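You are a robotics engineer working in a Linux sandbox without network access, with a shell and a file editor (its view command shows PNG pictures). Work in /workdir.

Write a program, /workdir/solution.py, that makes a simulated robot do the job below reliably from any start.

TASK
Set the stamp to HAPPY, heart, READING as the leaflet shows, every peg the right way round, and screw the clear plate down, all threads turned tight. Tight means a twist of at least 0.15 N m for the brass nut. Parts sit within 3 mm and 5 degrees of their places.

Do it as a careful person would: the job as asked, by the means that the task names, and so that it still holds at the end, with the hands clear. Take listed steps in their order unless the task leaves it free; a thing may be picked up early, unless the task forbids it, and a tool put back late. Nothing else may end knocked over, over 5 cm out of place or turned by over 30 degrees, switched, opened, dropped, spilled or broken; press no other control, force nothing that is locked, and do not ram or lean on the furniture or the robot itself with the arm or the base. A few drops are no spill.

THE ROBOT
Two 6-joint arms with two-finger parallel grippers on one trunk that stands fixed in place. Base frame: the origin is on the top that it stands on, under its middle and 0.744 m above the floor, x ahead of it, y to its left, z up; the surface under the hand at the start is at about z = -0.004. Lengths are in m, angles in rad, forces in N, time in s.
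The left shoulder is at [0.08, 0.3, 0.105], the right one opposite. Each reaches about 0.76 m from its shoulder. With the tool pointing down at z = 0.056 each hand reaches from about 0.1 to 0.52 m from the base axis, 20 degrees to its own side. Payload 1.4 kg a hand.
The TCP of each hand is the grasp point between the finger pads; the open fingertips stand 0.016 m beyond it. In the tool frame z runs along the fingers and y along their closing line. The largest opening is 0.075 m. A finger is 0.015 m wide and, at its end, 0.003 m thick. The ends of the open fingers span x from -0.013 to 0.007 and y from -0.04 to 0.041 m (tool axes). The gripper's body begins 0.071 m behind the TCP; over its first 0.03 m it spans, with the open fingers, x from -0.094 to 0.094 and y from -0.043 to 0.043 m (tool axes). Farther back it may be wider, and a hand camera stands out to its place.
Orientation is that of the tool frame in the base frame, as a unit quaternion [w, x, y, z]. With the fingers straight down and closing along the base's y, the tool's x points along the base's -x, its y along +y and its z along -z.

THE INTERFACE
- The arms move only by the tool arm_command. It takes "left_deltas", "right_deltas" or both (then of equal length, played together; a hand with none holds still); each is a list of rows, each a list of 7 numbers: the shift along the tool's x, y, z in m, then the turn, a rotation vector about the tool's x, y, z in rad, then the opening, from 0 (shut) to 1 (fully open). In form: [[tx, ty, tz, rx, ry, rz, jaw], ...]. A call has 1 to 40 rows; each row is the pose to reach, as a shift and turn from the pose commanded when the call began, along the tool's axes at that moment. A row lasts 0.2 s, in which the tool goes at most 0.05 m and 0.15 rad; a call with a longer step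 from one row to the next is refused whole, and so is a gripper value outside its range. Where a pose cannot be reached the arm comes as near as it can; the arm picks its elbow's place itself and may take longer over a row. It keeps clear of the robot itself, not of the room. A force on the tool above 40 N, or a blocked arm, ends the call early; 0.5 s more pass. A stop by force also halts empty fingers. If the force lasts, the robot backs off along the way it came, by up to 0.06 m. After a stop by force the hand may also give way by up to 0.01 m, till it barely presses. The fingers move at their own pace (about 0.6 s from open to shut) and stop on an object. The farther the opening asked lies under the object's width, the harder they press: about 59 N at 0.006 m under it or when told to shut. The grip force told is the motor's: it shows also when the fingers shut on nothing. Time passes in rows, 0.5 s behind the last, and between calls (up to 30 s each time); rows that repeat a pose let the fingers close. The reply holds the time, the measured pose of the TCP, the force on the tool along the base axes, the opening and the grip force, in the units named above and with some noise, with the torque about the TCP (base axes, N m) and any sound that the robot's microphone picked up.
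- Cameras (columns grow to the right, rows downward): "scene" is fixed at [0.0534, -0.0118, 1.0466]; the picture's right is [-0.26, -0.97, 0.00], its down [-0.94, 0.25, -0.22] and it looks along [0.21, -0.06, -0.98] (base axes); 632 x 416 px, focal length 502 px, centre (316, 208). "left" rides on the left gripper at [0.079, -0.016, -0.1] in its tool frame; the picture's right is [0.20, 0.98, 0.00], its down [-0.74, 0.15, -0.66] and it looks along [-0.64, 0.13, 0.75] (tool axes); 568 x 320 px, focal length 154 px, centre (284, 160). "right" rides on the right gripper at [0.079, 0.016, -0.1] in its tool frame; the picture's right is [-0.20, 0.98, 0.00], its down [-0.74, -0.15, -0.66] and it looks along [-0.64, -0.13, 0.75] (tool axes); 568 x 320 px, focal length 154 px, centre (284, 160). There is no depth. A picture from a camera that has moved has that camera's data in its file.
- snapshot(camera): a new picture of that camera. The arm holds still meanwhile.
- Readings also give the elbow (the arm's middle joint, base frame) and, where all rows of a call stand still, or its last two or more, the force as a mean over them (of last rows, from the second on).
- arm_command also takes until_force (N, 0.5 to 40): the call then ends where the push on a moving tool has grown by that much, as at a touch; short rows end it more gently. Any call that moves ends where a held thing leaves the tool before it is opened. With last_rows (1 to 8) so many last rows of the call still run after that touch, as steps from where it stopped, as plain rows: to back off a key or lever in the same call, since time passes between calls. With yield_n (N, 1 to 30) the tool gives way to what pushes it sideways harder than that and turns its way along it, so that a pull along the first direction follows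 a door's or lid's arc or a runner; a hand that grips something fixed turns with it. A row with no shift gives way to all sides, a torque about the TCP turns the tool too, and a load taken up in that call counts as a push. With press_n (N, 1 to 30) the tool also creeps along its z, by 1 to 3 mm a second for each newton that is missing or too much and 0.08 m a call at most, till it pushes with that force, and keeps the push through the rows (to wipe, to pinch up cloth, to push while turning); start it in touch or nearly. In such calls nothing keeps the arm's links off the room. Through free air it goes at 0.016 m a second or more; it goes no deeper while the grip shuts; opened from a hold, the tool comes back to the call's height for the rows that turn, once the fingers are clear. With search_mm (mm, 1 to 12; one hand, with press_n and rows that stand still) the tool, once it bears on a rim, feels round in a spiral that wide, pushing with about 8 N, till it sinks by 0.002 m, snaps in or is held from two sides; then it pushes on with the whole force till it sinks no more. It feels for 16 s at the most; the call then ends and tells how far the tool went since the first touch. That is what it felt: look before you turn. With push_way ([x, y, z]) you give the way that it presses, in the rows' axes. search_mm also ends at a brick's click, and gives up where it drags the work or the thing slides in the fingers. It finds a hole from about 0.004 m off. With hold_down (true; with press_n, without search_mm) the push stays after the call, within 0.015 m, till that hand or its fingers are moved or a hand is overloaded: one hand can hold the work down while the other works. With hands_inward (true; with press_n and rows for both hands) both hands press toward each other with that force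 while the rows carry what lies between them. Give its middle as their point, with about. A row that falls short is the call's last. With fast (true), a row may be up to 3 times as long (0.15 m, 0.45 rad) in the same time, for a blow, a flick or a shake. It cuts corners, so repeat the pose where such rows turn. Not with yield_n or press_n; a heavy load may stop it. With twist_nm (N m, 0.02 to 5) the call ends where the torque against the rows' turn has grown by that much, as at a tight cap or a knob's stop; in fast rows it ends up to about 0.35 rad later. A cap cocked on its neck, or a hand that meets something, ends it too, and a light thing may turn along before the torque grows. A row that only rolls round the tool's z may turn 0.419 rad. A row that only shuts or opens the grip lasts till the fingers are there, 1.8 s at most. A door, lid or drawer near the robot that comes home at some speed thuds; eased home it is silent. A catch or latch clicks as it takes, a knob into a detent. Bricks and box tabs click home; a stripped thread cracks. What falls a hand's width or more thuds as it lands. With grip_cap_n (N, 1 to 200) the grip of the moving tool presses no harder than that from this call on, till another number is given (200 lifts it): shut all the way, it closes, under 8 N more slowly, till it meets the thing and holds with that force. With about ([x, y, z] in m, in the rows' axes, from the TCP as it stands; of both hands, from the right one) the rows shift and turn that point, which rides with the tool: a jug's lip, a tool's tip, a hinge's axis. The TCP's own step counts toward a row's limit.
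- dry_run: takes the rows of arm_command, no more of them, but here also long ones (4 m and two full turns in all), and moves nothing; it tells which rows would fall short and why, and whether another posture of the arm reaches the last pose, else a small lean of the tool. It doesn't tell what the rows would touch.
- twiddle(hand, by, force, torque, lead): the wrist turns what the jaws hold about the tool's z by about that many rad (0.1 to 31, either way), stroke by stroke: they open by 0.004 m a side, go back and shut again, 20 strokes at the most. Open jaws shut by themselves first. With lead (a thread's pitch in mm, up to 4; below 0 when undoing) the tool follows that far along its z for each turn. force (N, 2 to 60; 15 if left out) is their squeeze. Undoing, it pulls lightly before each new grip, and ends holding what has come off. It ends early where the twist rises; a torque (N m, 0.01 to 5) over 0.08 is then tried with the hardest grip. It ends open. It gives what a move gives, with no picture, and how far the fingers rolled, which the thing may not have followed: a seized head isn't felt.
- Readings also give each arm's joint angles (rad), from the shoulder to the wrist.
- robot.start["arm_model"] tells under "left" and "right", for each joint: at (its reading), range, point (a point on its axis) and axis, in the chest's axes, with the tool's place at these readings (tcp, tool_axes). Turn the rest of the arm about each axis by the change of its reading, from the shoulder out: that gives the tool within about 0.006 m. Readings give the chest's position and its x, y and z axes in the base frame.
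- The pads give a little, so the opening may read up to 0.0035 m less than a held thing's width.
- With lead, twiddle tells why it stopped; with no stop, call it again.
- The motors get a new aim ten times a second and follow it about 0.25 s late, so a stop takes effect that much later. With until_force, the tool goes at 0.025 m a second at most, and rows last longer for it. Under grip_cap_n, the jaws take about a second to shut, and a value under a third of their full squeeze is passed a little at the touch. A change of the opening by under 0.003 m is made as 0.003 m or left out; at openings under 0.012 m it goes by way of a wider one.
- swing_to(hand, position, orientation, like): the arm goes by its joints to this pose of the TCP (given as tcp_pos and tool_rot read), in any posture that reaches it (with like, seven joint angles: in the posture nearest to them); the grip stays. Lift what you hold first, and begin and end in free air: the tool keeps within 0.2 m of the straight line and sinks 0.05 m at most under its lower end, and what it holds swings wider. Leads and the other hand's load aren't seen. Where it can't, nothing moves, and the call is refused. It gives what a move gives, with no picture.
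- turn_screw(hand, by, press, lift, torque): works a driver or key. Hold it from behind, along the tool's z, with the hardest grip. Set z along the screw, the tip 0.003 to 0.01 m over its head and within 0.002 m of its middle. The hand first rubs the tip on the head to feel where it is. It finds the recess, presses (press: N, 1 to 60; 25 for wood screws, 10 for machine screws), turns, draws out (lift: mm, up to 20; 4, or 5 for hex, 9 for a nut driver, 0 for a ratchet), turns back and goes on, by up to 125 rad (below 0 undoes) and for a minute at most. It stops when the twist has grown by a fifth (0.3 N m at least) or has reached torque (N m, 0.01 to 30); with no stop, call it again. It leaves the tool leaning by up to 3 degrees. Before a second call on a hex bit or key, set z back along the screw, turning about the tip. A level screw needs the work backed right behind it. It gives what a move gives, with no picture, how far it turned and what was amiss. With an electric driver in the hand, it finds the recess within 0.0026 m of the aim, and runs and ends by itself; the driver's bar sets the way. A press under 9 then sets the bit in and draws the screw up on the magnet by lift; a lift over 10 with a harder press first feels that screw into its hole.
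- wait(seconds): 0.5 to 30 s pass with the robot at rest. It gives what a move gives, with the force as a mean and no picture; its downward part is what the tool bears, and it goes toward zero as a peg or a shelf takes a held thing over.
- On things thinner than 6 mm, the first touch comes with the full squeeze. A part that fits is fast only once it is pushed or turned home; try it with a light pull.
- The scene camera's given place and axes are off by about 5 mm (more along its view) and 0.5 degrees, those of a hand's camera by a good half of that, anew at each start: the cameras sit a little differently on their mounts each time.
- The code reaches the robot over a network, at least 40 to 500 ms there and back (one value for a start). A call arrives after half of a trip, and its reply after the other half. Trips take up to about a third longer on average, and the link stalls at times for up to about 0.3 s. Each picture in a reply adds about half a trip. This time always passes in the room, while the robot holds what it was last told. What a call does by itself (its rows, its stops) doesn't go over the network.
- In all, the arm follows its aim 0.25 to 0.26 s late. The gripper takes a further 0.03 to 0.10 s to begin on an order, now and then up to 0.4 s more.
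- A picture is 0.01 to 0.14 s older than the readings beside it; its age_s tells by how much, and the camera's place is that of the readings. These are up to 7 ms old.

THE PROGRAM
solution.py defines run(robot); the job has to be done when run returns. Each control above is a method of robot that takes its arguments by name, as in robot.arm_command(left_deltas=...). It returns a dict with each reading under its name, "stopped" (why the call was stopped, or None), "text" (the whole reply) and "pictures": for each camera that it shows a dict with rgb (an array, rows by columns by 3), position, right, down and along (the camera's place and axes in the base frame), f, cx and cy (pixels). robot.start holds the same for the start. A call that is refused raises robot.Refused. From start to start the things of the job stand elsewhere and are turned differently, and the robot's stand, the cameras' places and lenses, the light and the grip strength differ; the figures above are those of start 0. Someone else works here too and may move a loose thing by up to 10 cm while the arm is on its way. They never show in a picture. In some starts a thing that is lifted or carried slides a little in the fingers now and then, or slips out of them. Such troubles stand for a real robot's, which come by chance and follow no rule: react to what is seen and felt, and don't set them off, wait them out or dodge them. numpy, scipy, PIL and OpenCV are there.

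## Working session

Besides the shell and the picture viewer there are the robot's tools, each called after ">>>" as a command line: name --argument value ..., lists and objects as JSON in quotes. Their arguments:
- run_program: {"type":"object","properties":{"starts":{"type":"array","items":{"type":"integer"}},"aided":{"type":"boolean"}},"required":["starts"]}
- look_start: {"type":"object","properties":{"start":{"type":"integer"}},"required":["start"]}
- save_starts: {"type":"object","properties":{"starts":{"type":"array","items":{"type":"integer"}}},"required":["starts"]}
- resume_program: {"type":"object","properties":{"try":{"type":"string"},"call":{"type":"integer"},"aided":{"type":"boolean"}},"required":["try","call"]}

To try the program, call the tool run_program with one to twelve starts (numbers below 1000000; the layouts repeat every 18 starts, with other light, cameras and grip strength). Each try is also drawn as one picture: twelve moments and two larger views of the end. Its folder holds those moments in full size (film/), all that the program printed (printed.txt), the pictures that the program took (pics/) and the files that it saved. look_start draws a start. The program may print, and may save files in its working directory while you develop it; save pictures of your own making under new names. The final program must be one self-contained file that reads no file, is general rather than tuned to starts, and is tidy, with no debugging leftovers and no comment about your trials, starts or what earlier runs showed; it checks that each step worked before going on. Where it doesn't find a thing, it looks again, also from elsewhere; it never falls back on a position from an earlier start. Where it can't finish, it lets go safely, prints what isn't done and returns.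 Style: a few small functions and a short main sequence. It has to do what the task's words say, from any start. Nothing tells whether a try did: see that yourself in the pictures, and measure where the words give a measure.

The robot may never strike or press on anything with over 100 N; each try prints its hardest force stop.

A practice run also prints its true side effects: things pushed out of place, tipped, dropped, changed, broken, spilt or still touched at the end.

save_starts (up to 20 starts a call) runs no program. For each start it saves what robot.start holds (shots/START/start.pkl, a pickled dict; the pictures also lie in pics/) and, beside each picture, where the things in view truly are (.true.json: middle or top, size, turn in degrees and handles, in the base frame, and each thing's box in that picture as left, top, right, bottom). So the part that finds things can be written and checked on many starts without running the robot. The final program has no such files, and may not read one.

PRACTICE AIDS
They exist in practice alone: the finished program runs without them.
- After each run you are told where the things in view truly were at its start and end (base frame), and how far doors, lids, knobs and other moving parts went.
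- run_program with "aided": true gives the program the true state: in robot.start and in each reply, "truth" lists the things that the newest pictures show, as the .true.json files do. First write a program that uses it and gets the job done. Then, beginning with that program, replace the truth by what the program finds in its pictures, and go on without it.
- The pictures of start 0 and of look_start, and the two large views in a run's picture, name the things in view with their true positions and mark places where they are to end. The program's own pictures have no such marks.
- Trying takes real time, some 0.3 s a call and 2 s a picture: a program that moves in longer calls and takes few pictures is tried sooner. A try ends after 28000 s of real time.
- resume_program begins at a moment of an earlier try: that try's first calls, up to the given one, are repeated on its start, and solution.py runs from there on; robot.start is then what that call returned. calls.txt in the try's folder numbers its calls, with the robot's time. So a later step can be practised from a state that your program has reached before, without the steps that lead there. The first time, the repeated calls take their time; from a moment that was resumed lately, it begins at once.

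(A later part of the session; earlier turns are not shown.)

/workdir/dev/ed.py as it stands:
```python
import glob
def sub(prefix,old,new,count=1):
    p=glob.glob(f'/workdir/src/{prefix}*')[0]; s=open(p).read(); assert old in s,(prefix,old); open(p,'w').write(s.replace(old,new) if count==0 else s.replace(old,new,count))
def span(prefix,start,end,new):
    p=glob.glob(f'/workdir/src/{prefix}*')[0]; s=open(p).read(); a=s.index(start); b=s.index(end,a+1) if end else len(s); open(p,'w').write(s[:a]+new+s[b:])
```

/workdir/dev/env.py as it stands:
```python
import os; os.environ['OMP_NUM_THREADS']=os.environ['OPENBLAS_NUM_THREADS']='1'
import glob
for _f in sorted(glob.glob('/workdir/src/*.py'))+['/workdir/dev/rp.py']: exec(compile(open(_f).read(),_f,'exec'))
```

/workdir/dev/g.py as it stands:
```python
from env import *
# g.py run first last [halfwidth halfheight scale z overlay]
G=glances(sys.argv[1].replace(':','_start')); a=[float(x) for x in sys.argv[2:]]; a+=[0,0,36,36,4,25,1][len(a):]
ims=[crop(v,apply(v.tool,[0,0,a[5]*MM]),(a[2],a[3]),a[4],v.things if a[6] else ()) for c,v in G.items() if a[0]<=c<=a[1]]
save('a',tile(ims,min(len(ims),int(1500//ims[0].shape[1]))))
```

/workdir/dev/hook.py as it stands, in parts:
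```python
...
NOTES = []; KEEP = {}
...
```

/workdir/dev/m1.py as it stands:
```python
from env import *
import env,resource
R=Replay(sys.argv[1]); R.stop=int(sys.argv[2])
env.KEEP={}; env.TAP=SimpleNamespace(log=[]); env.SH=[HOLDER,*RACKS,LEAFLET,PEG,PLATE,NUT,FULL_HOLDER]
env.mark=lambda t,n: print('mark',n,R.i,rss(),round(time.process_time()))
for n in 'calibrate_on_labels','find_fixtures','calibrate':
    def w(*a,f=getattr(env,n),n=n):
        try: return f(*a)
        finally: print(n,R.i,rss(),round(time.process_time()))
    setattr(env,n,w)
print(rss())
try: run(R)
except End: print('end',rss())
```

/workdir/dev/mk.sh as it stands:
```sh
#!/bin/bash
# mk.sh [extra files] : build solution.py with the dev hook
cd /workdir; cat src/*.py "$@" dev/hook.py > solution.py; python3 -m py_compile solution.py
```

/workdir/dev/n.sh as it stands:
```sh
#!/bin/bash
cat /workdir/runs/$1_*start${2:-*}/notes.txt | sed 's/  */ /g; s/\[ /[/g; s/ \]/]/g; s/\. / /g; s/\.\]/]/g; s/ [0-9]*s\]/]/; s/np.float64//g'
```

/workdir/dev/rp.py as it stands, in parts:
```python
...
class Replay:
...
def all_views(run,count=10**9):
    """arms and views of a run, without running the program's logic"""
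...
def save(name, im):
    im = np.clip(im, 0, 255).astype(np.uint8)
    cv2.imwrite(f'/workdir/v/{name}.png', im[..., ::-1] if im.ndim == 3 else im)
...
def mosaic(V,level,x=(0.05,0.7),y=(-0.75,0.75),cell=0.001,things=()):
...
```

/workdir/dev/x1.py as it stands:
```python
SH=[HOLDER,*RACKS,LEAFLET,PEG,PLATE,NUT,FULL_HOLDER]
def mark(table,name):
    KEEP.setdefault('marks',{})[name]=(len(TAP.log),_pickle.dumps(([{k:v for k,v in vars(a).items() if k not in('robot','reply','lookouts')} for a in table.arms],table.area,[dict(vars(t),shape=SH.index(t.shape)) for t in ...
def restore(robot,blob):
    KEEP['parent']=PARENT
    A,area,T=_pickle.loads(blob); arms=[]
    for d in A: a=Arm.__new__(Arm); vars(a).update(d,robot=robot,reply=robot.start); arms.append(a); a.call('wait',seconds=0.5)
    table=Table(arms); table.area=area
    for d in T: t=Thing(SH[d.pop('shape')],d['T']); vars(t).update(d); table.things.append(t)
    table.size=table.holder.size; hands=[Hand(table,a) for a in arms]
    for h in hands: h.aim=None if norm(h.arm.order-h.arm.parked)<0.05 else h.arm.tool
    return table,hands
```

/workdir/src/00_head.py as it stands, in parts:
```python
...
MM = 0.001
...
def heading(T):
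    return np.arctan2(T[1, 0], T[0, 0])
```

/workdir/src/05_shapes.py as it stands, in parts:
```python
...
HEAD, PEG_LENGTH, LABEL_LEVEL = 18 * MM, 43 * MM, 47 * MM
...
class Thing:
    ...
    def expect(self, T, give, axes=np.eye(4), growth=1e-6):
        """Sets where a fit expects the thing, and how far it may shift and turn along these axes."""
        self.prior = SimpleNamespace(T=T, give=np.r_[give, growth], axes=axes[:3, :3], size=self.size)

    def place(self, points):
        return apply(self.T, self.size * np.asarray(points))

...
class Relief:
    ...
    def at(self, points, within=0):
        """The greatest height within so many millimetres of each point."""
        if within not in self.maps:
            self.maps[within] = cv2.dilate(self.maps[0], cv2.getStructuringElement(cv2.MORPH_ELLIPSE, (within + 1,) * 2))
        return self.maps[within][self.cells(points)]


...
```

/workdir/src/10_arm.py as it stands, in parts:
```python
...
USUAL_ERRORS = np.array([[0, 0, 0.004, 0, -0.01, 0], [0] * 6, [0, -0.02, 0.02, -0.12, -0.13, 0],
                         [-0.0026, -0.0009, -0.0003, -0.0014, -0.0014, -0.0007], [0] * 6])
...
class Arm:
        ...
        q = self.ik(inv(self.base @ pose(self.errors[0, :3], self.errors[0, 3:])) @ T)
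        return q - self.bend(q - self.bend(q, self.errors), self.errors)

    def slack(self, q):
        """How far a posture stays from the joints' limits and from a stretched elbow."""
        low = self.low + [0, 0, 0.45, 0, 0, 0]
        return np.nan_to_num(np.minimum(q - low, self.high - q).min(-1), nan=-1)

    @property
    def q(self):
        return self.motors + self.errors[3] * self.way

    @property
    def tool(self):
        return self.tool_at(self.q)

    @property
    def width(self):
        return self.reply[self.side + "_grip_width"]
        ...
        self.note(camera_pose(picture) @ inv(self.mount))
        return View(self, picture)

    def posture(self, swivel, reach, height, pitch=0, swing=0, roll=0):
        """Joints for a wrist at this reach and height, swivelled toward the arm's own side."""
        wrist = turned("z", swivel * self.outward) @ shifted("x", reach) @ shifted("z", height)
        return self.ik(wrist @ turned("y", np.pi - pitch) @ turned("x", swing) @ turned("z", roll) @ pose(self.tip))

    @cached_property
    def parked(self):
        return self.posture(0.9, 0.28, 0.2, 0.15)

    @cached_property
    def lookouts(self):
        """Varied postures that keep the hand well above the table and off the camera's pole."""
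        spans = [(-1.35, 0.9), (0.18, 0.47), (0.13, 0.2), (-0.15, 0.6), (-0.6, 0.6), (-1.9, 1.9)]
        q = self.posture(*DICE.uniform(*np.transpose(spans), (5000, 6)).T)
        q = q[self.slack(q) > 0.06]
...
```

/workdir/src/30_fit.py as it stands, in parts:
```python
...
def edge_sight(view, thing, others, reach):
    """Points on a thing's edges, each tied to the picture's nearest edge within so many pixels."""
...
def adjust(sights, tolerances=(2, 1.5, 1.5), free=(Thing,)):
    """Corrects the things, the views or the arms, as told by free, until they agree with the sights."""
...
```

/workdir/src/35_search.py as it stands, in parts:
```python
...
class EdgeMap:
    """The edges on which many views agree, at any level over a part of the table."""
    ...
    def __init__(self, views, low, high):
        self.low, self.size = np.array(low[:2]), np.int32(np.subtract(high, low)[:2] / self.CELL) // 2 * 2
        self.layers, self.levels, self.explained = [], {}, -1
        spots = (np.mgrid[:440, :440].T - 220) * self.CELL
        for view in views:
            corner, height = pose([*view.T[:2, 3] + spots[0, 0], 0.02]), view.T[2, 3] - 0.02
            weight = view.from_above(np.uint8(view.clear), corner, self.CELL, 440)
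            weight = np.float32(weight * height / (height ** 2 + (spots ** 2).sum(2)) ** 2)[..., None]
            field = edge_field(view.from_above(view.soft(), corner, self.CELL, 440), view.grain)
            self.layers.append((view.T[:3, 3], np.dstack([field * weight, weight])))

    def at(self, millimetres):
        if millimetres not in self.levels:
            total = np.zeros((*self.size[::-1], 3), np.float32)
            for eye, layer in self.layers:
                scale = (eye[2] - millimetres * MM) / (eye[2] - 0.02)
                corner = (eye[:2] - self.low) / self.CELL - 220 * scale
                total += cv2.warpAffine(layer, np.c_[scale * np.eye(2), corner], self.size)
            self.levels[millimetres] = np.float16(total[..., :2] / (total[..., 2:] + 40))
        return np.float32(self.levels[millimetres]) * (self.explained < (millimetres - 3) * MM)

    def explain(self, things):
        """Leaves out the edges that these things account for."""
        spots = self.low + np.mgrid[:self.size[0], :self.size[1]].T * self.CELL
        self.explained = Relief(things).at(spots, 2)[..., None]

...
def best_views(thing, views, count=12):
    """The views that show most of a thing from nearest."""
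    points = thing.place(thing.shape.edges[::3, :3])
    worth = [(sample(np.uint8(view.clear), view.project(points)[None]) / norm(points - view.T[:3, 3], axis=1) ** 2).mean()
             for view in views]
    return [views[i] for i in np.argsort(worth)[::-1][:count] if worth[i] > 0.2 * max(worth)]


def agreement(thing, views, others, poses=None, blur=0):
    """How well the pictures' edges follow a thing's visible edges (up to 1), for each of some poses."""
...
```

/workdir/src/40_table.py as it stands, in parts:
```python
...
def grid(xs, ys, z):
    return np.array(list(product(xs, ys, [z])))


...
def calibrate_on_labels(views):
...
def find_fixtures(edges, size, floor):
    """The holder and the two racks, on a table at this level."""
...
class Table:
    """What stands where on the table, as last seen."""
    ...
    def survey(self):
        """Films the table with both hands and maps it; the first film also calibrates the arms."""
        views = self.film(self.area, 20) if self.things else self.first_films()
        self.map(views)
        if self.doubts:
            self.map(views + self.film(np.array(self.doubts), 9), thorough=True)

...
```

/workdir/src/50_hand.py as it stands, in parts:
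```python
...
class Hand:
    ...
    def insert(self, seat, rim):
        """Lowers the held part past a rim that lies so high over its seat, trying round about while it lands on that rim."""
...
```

```bash
cd /workdir/dev && cat > m2.py <<'E'
from env import *
import env
R,arms,V=all_views('029_start52',54)
area=grid(np.linspace(0.1, 0.55, 9), np.linspace(-0.65, 0.65, 25), 0.025)
ims=[]
for views in V[:24],V[24:54]:
    for a in arms: a.errors=USUAL_ERRORS.copy()
    for v in views: v.place()
    pegs, sights = calibrate_on_labels(views)
    size = np.median([peg.size for peg in pegs]); print([(p.name,p.T[:3,3].round(3)) for p in pegs],size,[sum(s[0].arm is a for s in sights) for a in arms])
    fixtures = find_fixtures(EdgeMap(views, area.min(0), area.max(0)), size, LABEL_LEVEL - 0.0485 * size)
    print([(f.T[:3,3],np.degrees(heading(f.T)).round()) for f in fixtures])
    for peg in pegs: peg.expect(peg.T, [0.1, 0.1, 0.1, 0.02, 0.02, 1], growth=0.1)
    for reach in 3, 2, 1.5:
        outlines = [edge_sight(view, thing, pegs, reach) for thing in fixtures for view in best_views(thing, views, 24)]
        adjust(sights + outlines, (3, 2), (Thing, View, Arm))
    print([agreement(thing, best_views(thing, views), pegs)[0].round(2) for thing in fixtures],[f.size for f in fixtures])
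    ims.append(mosaic(views,0.017,(0.1,0.6),(-0.55,0.6),0.001,fixtures))
save('a',np.vstack(ims))
E
python3 m2.py
```

```text
[('K', array([0.327, 0.217, 0.047])), ('Y', array([ 0.206, -0.16 ,  0.049])), ('P', array([ 0.287, -0.163,  0.047])), ('U', array([ 0.246, -0.155,  0.048])), ('I', array([0.333, 0.255, 0.046])), ('R', array([ 0.279, -0.201,  0.047])), ('D', array([0.381, 0.289, 0.046])), ('S', array([ 0.272, -0.238,  0.047])), ('O', array([ 0.321, -0.21 ,  0.046])), ('heart', array([ 0.167, -0.201,  0.05 ])), ('E', array([0.376, 0.25 , 0.047])), ('N', array([0.291, 0.312, 0.045]))] 0.934308772851909 [23, 31]
[(array([0.3481, 0.0456, 0.0222]), np.float64(-44.0)), (array([0.3756, 0.2531, 0.0176]), np.float64(-98.0)), (array([ 0.2781, -0.2019,  0.0176]), np.float64(-101.0))]
[np.float64(0.35), np.float64(0.46), np.float64(0.67)] [np.float64(0.947771643250121), np.float64(0.9437565682029949), np.float64(0.9363772100540328)]
[('heart', array([ 0.169, -0.209,  0.051])), ('Y', array([ 0.209, -0.168,  0.051])), ('K', array([0.333, 0.209, 0.042])), ('P', array([ 0.291, -0.172,  0.047])), ('U', array([ 0.249, -0.163,  0.047])), ('P', array([ 0.366, -0.252,  0.032])), ('I', array([0.34 , 0.243, 0.047])), ('E', array([0.384, 0.242, 0.04 ])), ('D', array([0.388, 0.273, 0.047])), ('R', array([ 0.283, -0.21 ,  0.049])), ('G', array([0.348, 0.16 , 0.046])), ('O', array([ 0.326, -0.22 ,  0.047])), ('S', array([ 0.274, -0.247,  0.049]))] 0.9402241054314816 [16, 29]
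[(array([0.3456, 0.0431, 0.0221]), np.float64(-48.0)), (array([ 0.2831, -0.2094,  0.0174]), np.float64(-104.0)), (array([ 0.3331, -0.2194,  0.0174]), np.float64(-104.0))]
[np.float64(0.24), np.float64(0.61), np.float64(0.37)] [np.float64(0.929093250378721), np.float64(0.9352609240062184), np.float64(0.9295024517121995)]
```

View /workdir/v/a.png

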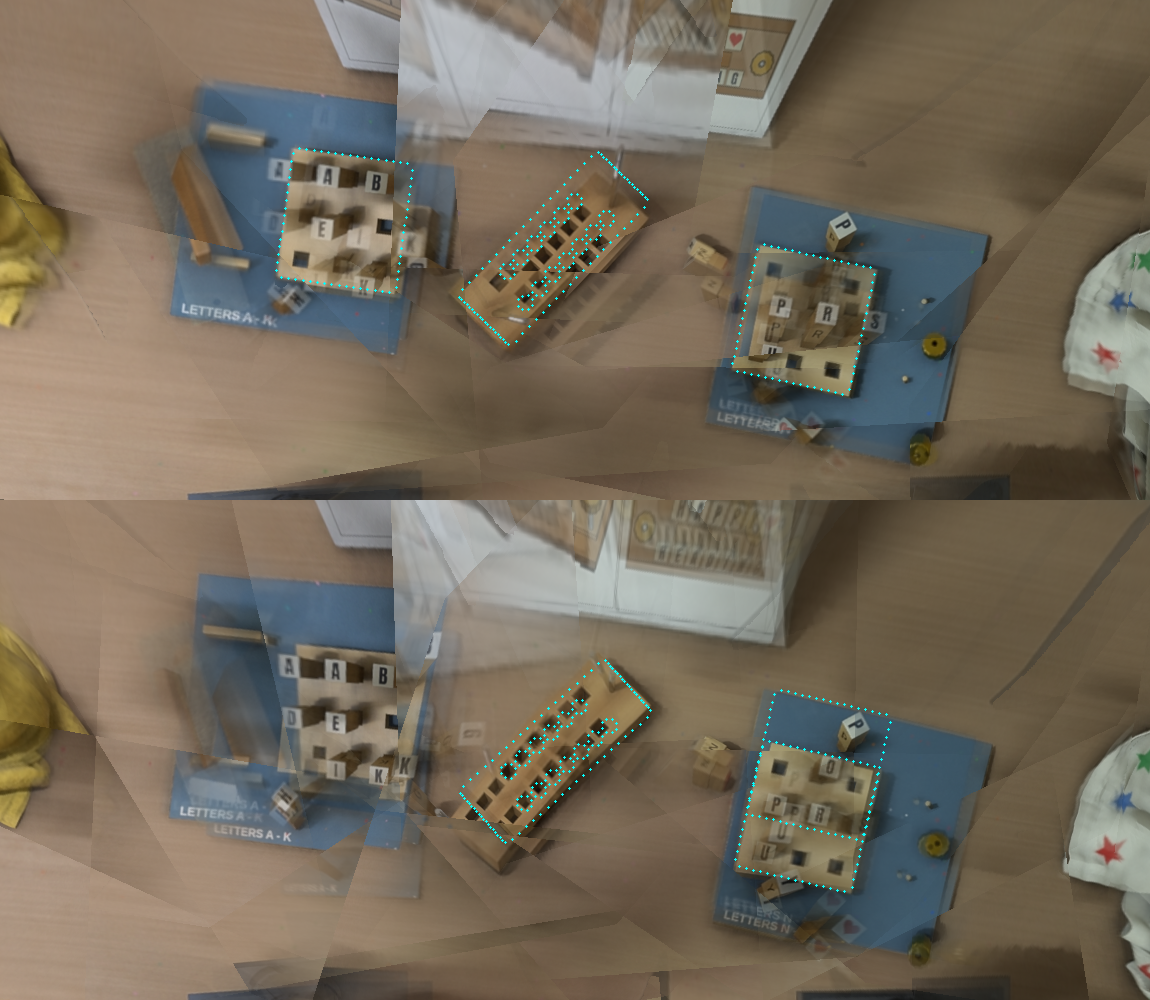

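```bash
cd /workdir && dev/n.sh 029 52 | awk -F'[][]' '$2>=1296' | grep -E "tw|STROKE|nut height|grip" | cut -c1-120; echo; dev/n.sh 029 52 | awk -F'[][]' '$2>=955 && $2<=986' | cut -c1-160; grep -A28 SHORT runs/029_start52/notes.txt | grep -i "short" | cut -c1-300 | head
```

```text
[1296] STROKE 6.09 0.05 : -1 0 -4 -2 H 134.0
[1301] nut height 0.69 0.2
[1302] grip 0.0217 0.022345998508606767 54.1
[1306] tw 21 0.15 14 [-0.5, 0.0, 10.8] 0.0217
[1307] STROKE 6.31 0.05 : -1 2 10 8 H 134.0
[1317] nut height 0.61 -0.1
[1318] grip 0.0221 0.022345998511934955 53.9
[1323] STROKE 4.74 0.05 : -1 1 1 8 H 136.2
[1328] nut height 0.61 -0.1
[1329] grip 0.0222 0.022345998511934955 54.6
[1333] tw 21 0.16 25 [0.8, -2.0, 17.9] 0.0222
[1335] tw 28 0.15 23 [-0.2, -0.6, 15.1] 0.0221
[1335] STROKE 5.0 0.05 : 2 6 11 10 H 136.4
[1340] nut height 0.61 0.4
[1341] grip 0.0222 0.022345998511934955 54.2
[1344] tw 14 0.17 24 [-3.0, 2.2, 12.7] 0.0222
[1346] tw 21 0.22 25 [-2.6, 2.5, 14.7] 0.0222
[1349] tw 28 0.14 28 [-0.7, -0.1, 17.8] 0.0218
[1349] STROKE 5.27 0.05 : 7 12 17 7 9 H 135.7
[1354] nut height 0.66 0.3
[1355] grip 0.022 0.022345998511934955 54.0
[1357] tw 7 0.2 34 [1.0, -2.1, 13.3] 0.0217
[1359] tw 9 0.17 34 [0.2, -1.0, 12.9] 0.0217
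[1361] tw 16 0.24 37 [-3.0, 0.4, 13.9] 0.0217
[1363] tw 18 0.22 39 [-3.5, 2.0, 12.7] 0.0217
[1365] tw 20 0.22 38 [-0.1, -1.0, 16.3] 0.0217
[1367] tw 22 0.19 40 [-3.0, 0.0, 17.3] 0.0217
[1369] tw 24 0.23 39 [-0.3, -0.1, 15.5] 0.0217
[1371] tw 26 0.24 35 [-3.2, 0.9, 13.6] 0.0218
[1373] tw 28 0.21 39 [-4.0, 2.1, 14.4] 0.0218
[1374] STROKE 5.54 0.05 : 15 12 19 17 17 14 18 19 16 H 136.6
[1379] nut height 0.61 1.0
[1380] grip 0.0218 0.022345998511934955 54.1
[1382] STROKE 5.61 0.05 : -6 STOP H 136.2
[1392] nut height 0.67 0.7
[1393] grip 0.0222 0.022345998508606767 54.4
[1395] STROKE 6.38 0.05 : -9 STOP H 135.8

[958] plan nut right cost 3.41 3.64 tilt -12.0 True
[961] plan nut right cost 3.4 3.76 tilt -12.0 True
[962] plan nut right cost 3.54 3.91 tilt -12.0 True
[963] plan nut right cost 3.67 4.0 tilt 12.0 True
[964] plan nut right cost 3.75 4.07 tilt 12.0 True
[965] plan nut right cost 3.84 4.17 tilt 12.0 True
[966] plan nut right cost 3.85 4.17 tilt 12.0 True
[967] plan nut right cost 3.91 4.24 tilt 12.0 True
[968] TEXT every row is in reach
[972] see nut [0.76, 0.72] [-0 0.2] 0.0
[972] miss [1 -0.7 -0.3 -5.2 -7.3 1.7] slop [0 -0 -0.7 -2.7 -5.7 2.8]
[973] SHORT clock: 2600.0
[974] see nut [0.79, 0.74] [-0 0] 0.0
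[974] miss [0.4 -0.5 43.4 -3.4 6.1 1.1] slop [-0.1 0.4 -0.9 -3.4 -4.5 2]
[976] SHORT clock: 2603.8
[977] see nut [0.77, 0.73] [0 -0] 0.0
[977] miss [-0.4 -0.5 37.8 -1.6 22.7 3.3] slop [-0.4 0.8 -1 -5.7 -4.2 4.1]
[979] SHORT clock: 2607.6
[980] see nut [0.77, 0.73] [-0 -0] 0.0
[980] miss [-0 -0.7 16.2 -2.6 27.3 1.4] slop [-0.1 0.8 -0.6 -6.6 -4.4 2]
[982] SHORT clock: 2611.5
[983] see nut [0.75, 0.71] [-0.1 0] 0.0
[983] miss [-0.4 -0.7 30.2 -1 32.3 1.6] slop [-0.4 0.7 -0.4 -7.2 -4.6 1.8]
[985] grip 0.0 0.02234599851642582 25.7
[985] SETBACK the fingers did not close on the nut
[973 2600s] SHORT clock: 2600.0
left_grasp_forc ht hand out of reach, approached as far as the arm can: row 2 (row 2: the arm would meet the robot's body; short by 0.005 m and 0.035 rad)
[976 2604s] SHORT clock: 2603.8
left_grasp_forc ht hand out of reach, approached as far as the arm can: row 2 (row 2: the arm would meet the robot's body; short by 0.007 m and 0.035 rad)
[979 2608s] SHORT clock: 2607.6
left_grasp_f ht hand out of reach, approached as far as the arm can: row 2 (row 2: the arm would meet the robot's body; short by 0.007 m and 0.035 rad)
[982 2612s] SHORT clock: 2611.5
left_grasp_forc ht hand out of reach, approached as far as the arm can: row 2 (row 2: the arm would meet the robot's body; short by 0.007 m and 0.035 rad)
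```

```bash
cd /workdir && dev/n.sh 029 52 | awk -F'[][]' '$2>=642 && $2<=672' | cut -c1-140; cd dev; python3 g.py '029*52' 640 672 45 45 3 20 1
```

```text
[643] see holder [0.67, 0.63] [0 -0] 0.0
[643] miss [0.5 0.2 0.5 -3.3 -6.9 1.9] slop [-0.2 1.4 -1.8 -3 -4.1 -3.8]
[643] held 0.91 [0.3 -0.2 0] [0 0 1] 0.0156
[645] see holder [0.68, 0.64] [0 -0] 0.0
[645] miss [-0.2 0.2 1.1 -0 -2.3 -2.2] slop [-0 1.4 -2 -2.3 -3.4 -3.7]
[645] held 0.91 [0.3 -0.2 0] [-0 1 1] 0.0156
[645] PECK I 1 [-0.3 -0.1] -4.8 [0.1 -0 -0.1] [-1.3, 1.9, -1.3]
[649] see I [0.63, 0.59] [-0.2 0.2] 0.3
[649] miss [-0.9 -0.2 0.3 5.2 3.2 -4.9] slop [0.5 0.5 -1.4 1.5 -0.6 -2.5]
[649] read I [3.8 0 3.8 0] I 3.8
[649] plan N left cost 0.15 0.45 tilt 0.0 True
[650] TEXT every row is in reach
[654] see N [0.59, 0.55] [0.2 0.6] 0.0
[654] miss [0 2.7 -0 3.5 14.2 3.7] slop [1.1 1.3 0.7 -0.5 10.8 -2.4]
[656] see N [0.61, 0.59] [-0 0.9] 0.4
[656] miss [-0.8 0.3 -1.4 -1.3 1.4 -5.4] slop [0.6 1.7 0 0.8 9 -4.1]
[657] grip 0.0157 0.016417468280273666 32.9
[662] see holder [0.65, 0.61] [0.2 0] 0.1
[662] miss [0.5 0.8 -4.9 6.6 3.4 -2.3] slop [1.1 0.5 -2.6 4.4 -0.5 5.7]
[662] held 0.89 [0.2 0.5 -0] [0 0 0] 0.0157
[664] see holder [0.6, 0.56] [0.1 -0.1] 0.0
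[664] miss [0 1 2.1 2.9 -2 8.4] slop [1 0.3 -2.1 5.5 -0.9 4.8]
[664] held 0.88 [0.2 0.5 -0] [0 -1 0] 0.0157
[666] see holder [0.61, 0.57] [0.2 -0] 0.2
[666] miss [0.4 0.1 1.3 -1.6 -4.5 0.4] slop [0.9 0.2 -2.2 4.6 -1.6 0.7]
[666] held 0.89 [0.2 0.5 0] [0 -1 -0] 0.0157
[666] PECK N 0 [-0.3 -0.4] -4.6 [-0.1 0.3 -0.2] [-0.6, 0.0, 0.6]
[670] see N [0.63, 0.66] [11.4 -11.6] 0.2
[670] see N [0.7, 0.66] [0.1 -0.1] 0.0
[670] miss [0.9 -0.9 0.2 -4.9 -4.1 -2.2] slop [0.6 0.6 -2.4 2.9 -4.4 4]
[670] read N [-0 0 -0 0] heart 0.7
[670] SETBACK the N does not stand as it should
```

View /workdir/v/a.png

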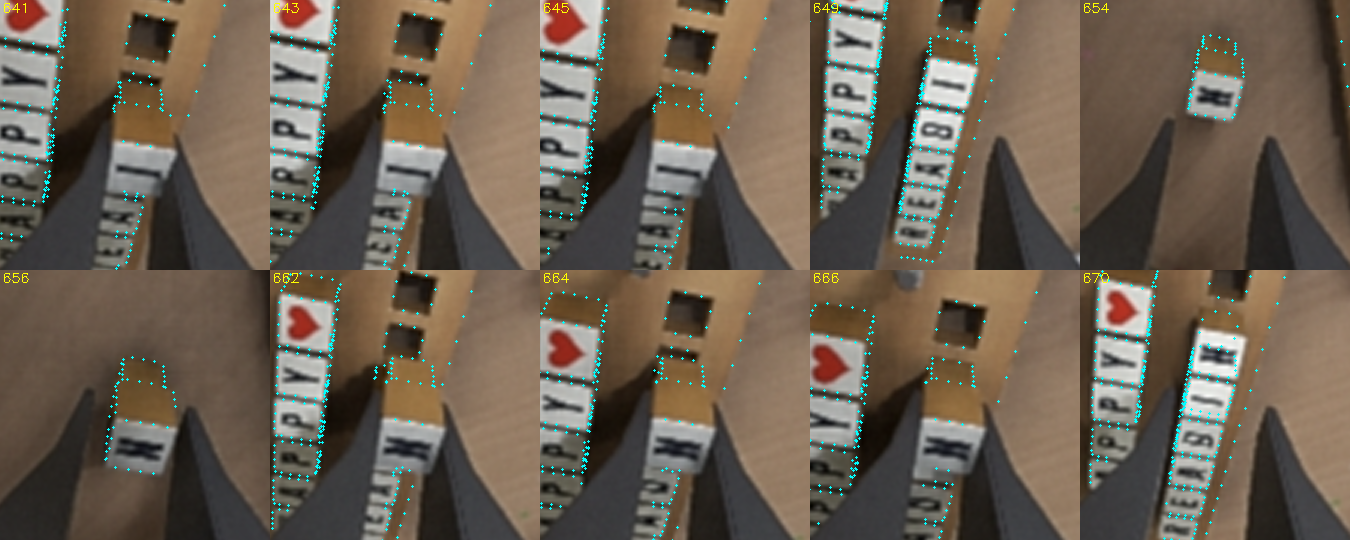

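```bash
cd /workdir/dev && cat > m3.py <<'E'
from env import *
R=Replay(sys.argv[1]); a,b=int(sys.argv[2]),int(sys.argv[3])
for i in range(a,b):
    n,kw,r=R.log[i-1]
    if n!='arm_command': continue
    s='left' if 'left_deltas' in kw else 'right'; d=np.array(kw[s+'_deltas'])
    print(i,s[0],len(d),d[-1].round(3)[[2,5,6]],kw.get('twist_nm',''),'F',r[s+'_force'],'T',r[s+'_ft_torque'],'w',r[s+'_grip_width'],r[s+'_grasp_force'],'q6',r[s+'_joint angles'][-1],r['stopped'] or '')
E
python3 m3.py 029_start52 1379 1386; python3 m3.py 029_start52 1391 1399; python3 - <<'E'
from env import *
R=Replay('029_start52'); out=[]
for i,(n,kw,r) in enumerate(R.log):
    if 'twist_nm' in kw and 'grip_cap_n' in R.log[i-2][1]:
        s='left' if 'left_deltas' in kw else 'right'; out.append(R.log[i-1][2][s+'_ft_torque'][2])
print(out)
E
python3 g.py '029*52' 1354 1394 30 30 4 8 0; grep -h "brass nut" -c ../runs/02*/printed.txt | head -3
```

```text
1380 l 2 [0. 0. 0.]  F [1.1, -0.3, -0.3] T [-0.15, -0.01, -0.03] w 0.0218 54.1 q6 0.934 
1381 l 3 [0.046 0.041 0.   ]  F [-1.8, 0.6, 13.4] T [-0.05, -0.08, 0.0] w 0.0218 54.2 q6 0.93 
1382 l 7 [0.001 0.412 0.   ] 0.27 F [0.2, 0.2, 0.5] T [0.04, 0.01, -0.01] w 0.0217 53.6 q6 0.836 stopped in row 3 (left hand): the torque grew by the amount asked; the commanded pose is now the measured one
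1384 l 2 [0.   0.   0.44]  F [0.6, -0.1, 0.5] T [0.02, -0.01, 0.01] w 0.0327 0.0 q6 0.834 
1385 l 11 [-0.014 -0.097  0.44 ]  F [-1.5, 1.2, -1.3] T [-0.03, -0.01, -0.02] w 0.0327 0.0 q6 0.929 
1391 l 20 [0.04 0.01 0.44]  F [-1.3, 0.2, 0.7] T [-0.02, -0.03, 0.02] w 0.0327 0.0 q6 1.504 
1393 l 2 [0. 0. 0.]  F [-1.1, 1.1, -0.2] T [-0.13, -0.09, 0.02] w 0.0222 54.4 q6 1.504 
1394 l 3 [0.028 0.019 0.   ]  F [-1.1, 2.6, 13.7] T [-0.17, -0.1, 0.08] w 0.0222 54.2 q6 1.504 
1395 l 7 [-0.001  0.419  0.   ] 0.27 F [0.2, 0.2, -0.3] T [-0.04, 0.01, -0.04] w 0.0218 53.7 q6 1.18 stopped in row 7 (left hand): the torque grew by the amount asked; the commanded pose is now the measured one
1397 l 2 [ 0.   -0.    0.44]  F [-0.1, -0.1, 0.6] T [0.02, -0.01, -0.01] w 0.0328 0.1 q6 1.18 
1398 l 10 [-0.017 -0.343  0.44 ]  F [2.4, -0.7, -0.4] T [-0.01, -0.02, -0.04] w 0.0328 0.2 q6 1.503 
[0.02, 0.04, 0.06, 0.05, 0.03, -0.05, 0.0, -0.06, -0.01, 0.06, -0.01, 0.03, 0.04, 0.03, 0.0, 0.01, 0.03, -0.03, 0.0, 0.0, -0.02, 0.03, 0.01, -0.04, -0.01, -0.01, -0.05, 0.01, 0.02, 0.02, -0.01, 0.09, -0.03, 0.0, 0.08]
0
0
0
```

View /workdir/v/a.png

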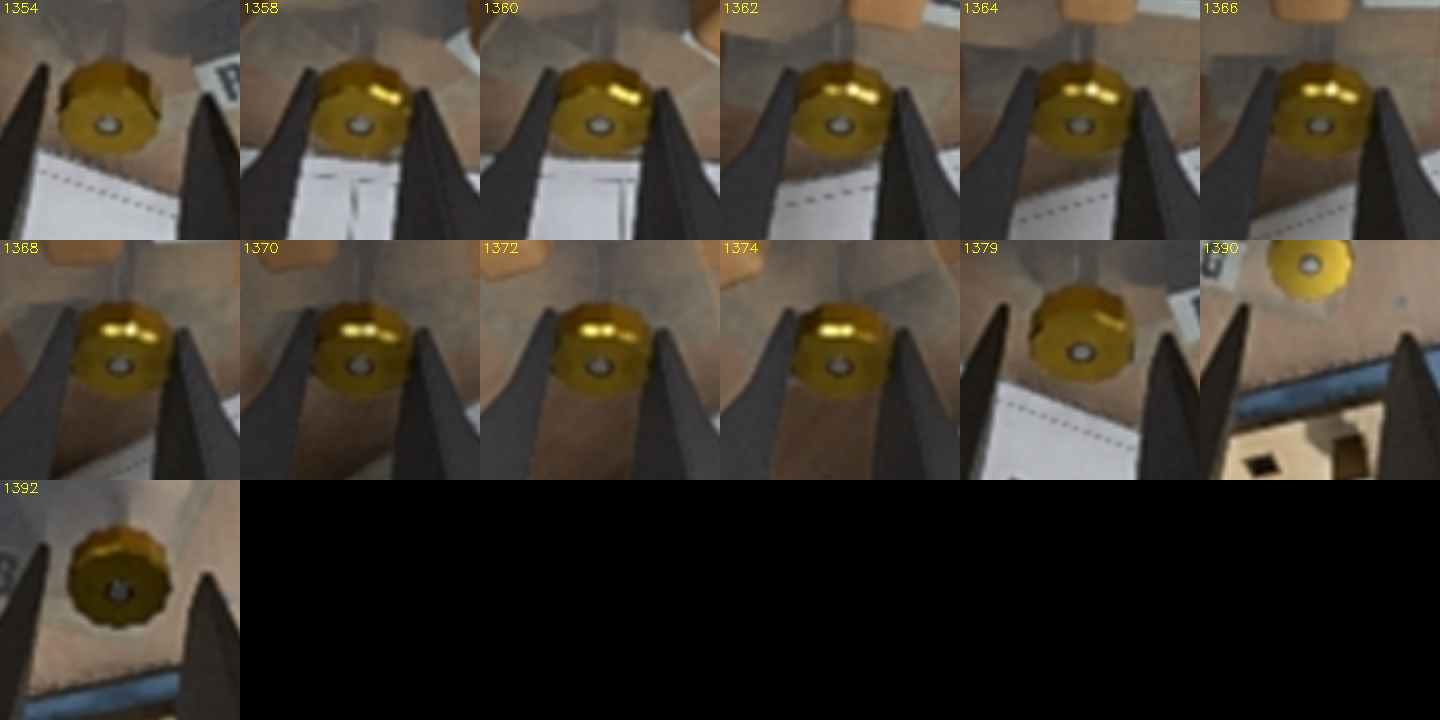

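```bash
cd /workdir/dev && cat > /tmp/e.py <<'E'
import sys; sys.path.insert(0,'/workdir/dev')
from ed import *
sub('20','''    @cached_property
    def white(self):''','''    @property
    @lru_cache(12)
    def white(self):''')
sub('20','''    @cached_property
    def field(self):''','''    @property
    @lru_cache(12)
    def field(self):''')
sub('35','self.layers.append((view.T[:3, 3], np.dstack([field * weight, weight])))','self.layers.append((view.T[:3, 3], np.int16(30 * np.dstack([field * weight, weight]))))')
span('35','    def at(self, millimetres)','    def explain','''    def at(self, millimetres):
        if millimetres not in self.levels:
            total = np.zeros((*self.size[::-1], 3), np.float32)
            for eye, layer in self.layers:
                scale = (eye[2] - millimetres * MM) / (eye[2] - 0.02)
                corner = (eye[:2] - self.low) / self.CELL - 220 * scale
                total += cv2.warpAffine(layer, np.c_[scale * np.eye(2), corner], self.size)
            self.levels[millimetres] = np.int8(np.rint(120 * total[..., :2] / (total[..., 2:] + 1200)))
        return self.levels[millimetres] * np.float32(self.explained < (millimetres - 3) * MM) / 120

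''')
E
python3 /tmp/e.py; python3 m1.py 029_start52 270; python3 -c "import numpy,cv2; print(numpy.__version__,cv2.__version__,cv2.getNumThreads())"
```

```text
(109, 109)
calibrate_on_labels 55 (180, 180) 6
find_fixtures 55 (200, 200) 8
calibrate 55 (178, 200) 8
Setback: the pictures don't agree on the holder and the racks.
calibrate_on_labels 119 (218, 228) 15
find_fixtures 119 (242, 242) 17
calibrate 119 (204, 242) 17
Setback: the pictures don't agree on the holder and the racks.
calibrate_on_labels 197 (237, 246) 25
find_fixtures 197 (268, 268) 27
calibrate 197 (234, 268) 27
calibrate_on_labels 264 (261, 268) 35
find_fixtures 264 (326, 325) 38
calibrate 264 (255, 325) 39
mark survey2 264 (365, 365) 78
end (365, 365)
2.3.5 4.12.0 2
```

```bash
cd /workdir && dev/mk.sh dev/x1.py && cat > dev/sm.py <<'E'
# smoke test: first_films on recorded views
from env import *
import env
R,arms,V=all_views('029_start52',122); V=V[54:]; tb=Table(arms); parts=[V[:10]+V[18:28],V[10:18]+V[28:36],V[36:]]
tb.film=lambda *a: parts.pop(0) if parts else []
tb.survey(); print([(t.name,round(getattr(t,'score',0),2)) for t in tb.things],NOTES)
E
cd dev && python3 sm.py | sed 's/np.float64//g'
```

```text
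[('holder', 0), ('rack', 0), ('rack', 0), ('leaflet', 0), ('Y', (1.05)), ('P', (1.04)), ('H', (1.02)), ('heart', (1.0)), ('P', (1.0)), ('G', (0.98)), ('U', (0.96)), ('B', (0.95)), ('I', (0.94)), ('S', (0.93)), ('A', (0.93)), ('A', (0.92)), ('R', (0.91)), ('O', (0.91)), ('K', (0.89)), ('D', (0.89)), ('E', (0.86)), ('plate', (0.58)), ('nut', (1.0)), ('nut', (0.94)), ('N', (1.02))] ['rejected peg 0.47 [ 0.2806 -0.1751  0.0449]', 'rejected plate 0.43 [0.3446 0.5569 0.0461]', 'rejected nut 0.79 [ 0.3433 -0.0959  0.0162]', 'rejected peg 0.41 [ 0.2333 -0.4598  0.0135]']
```

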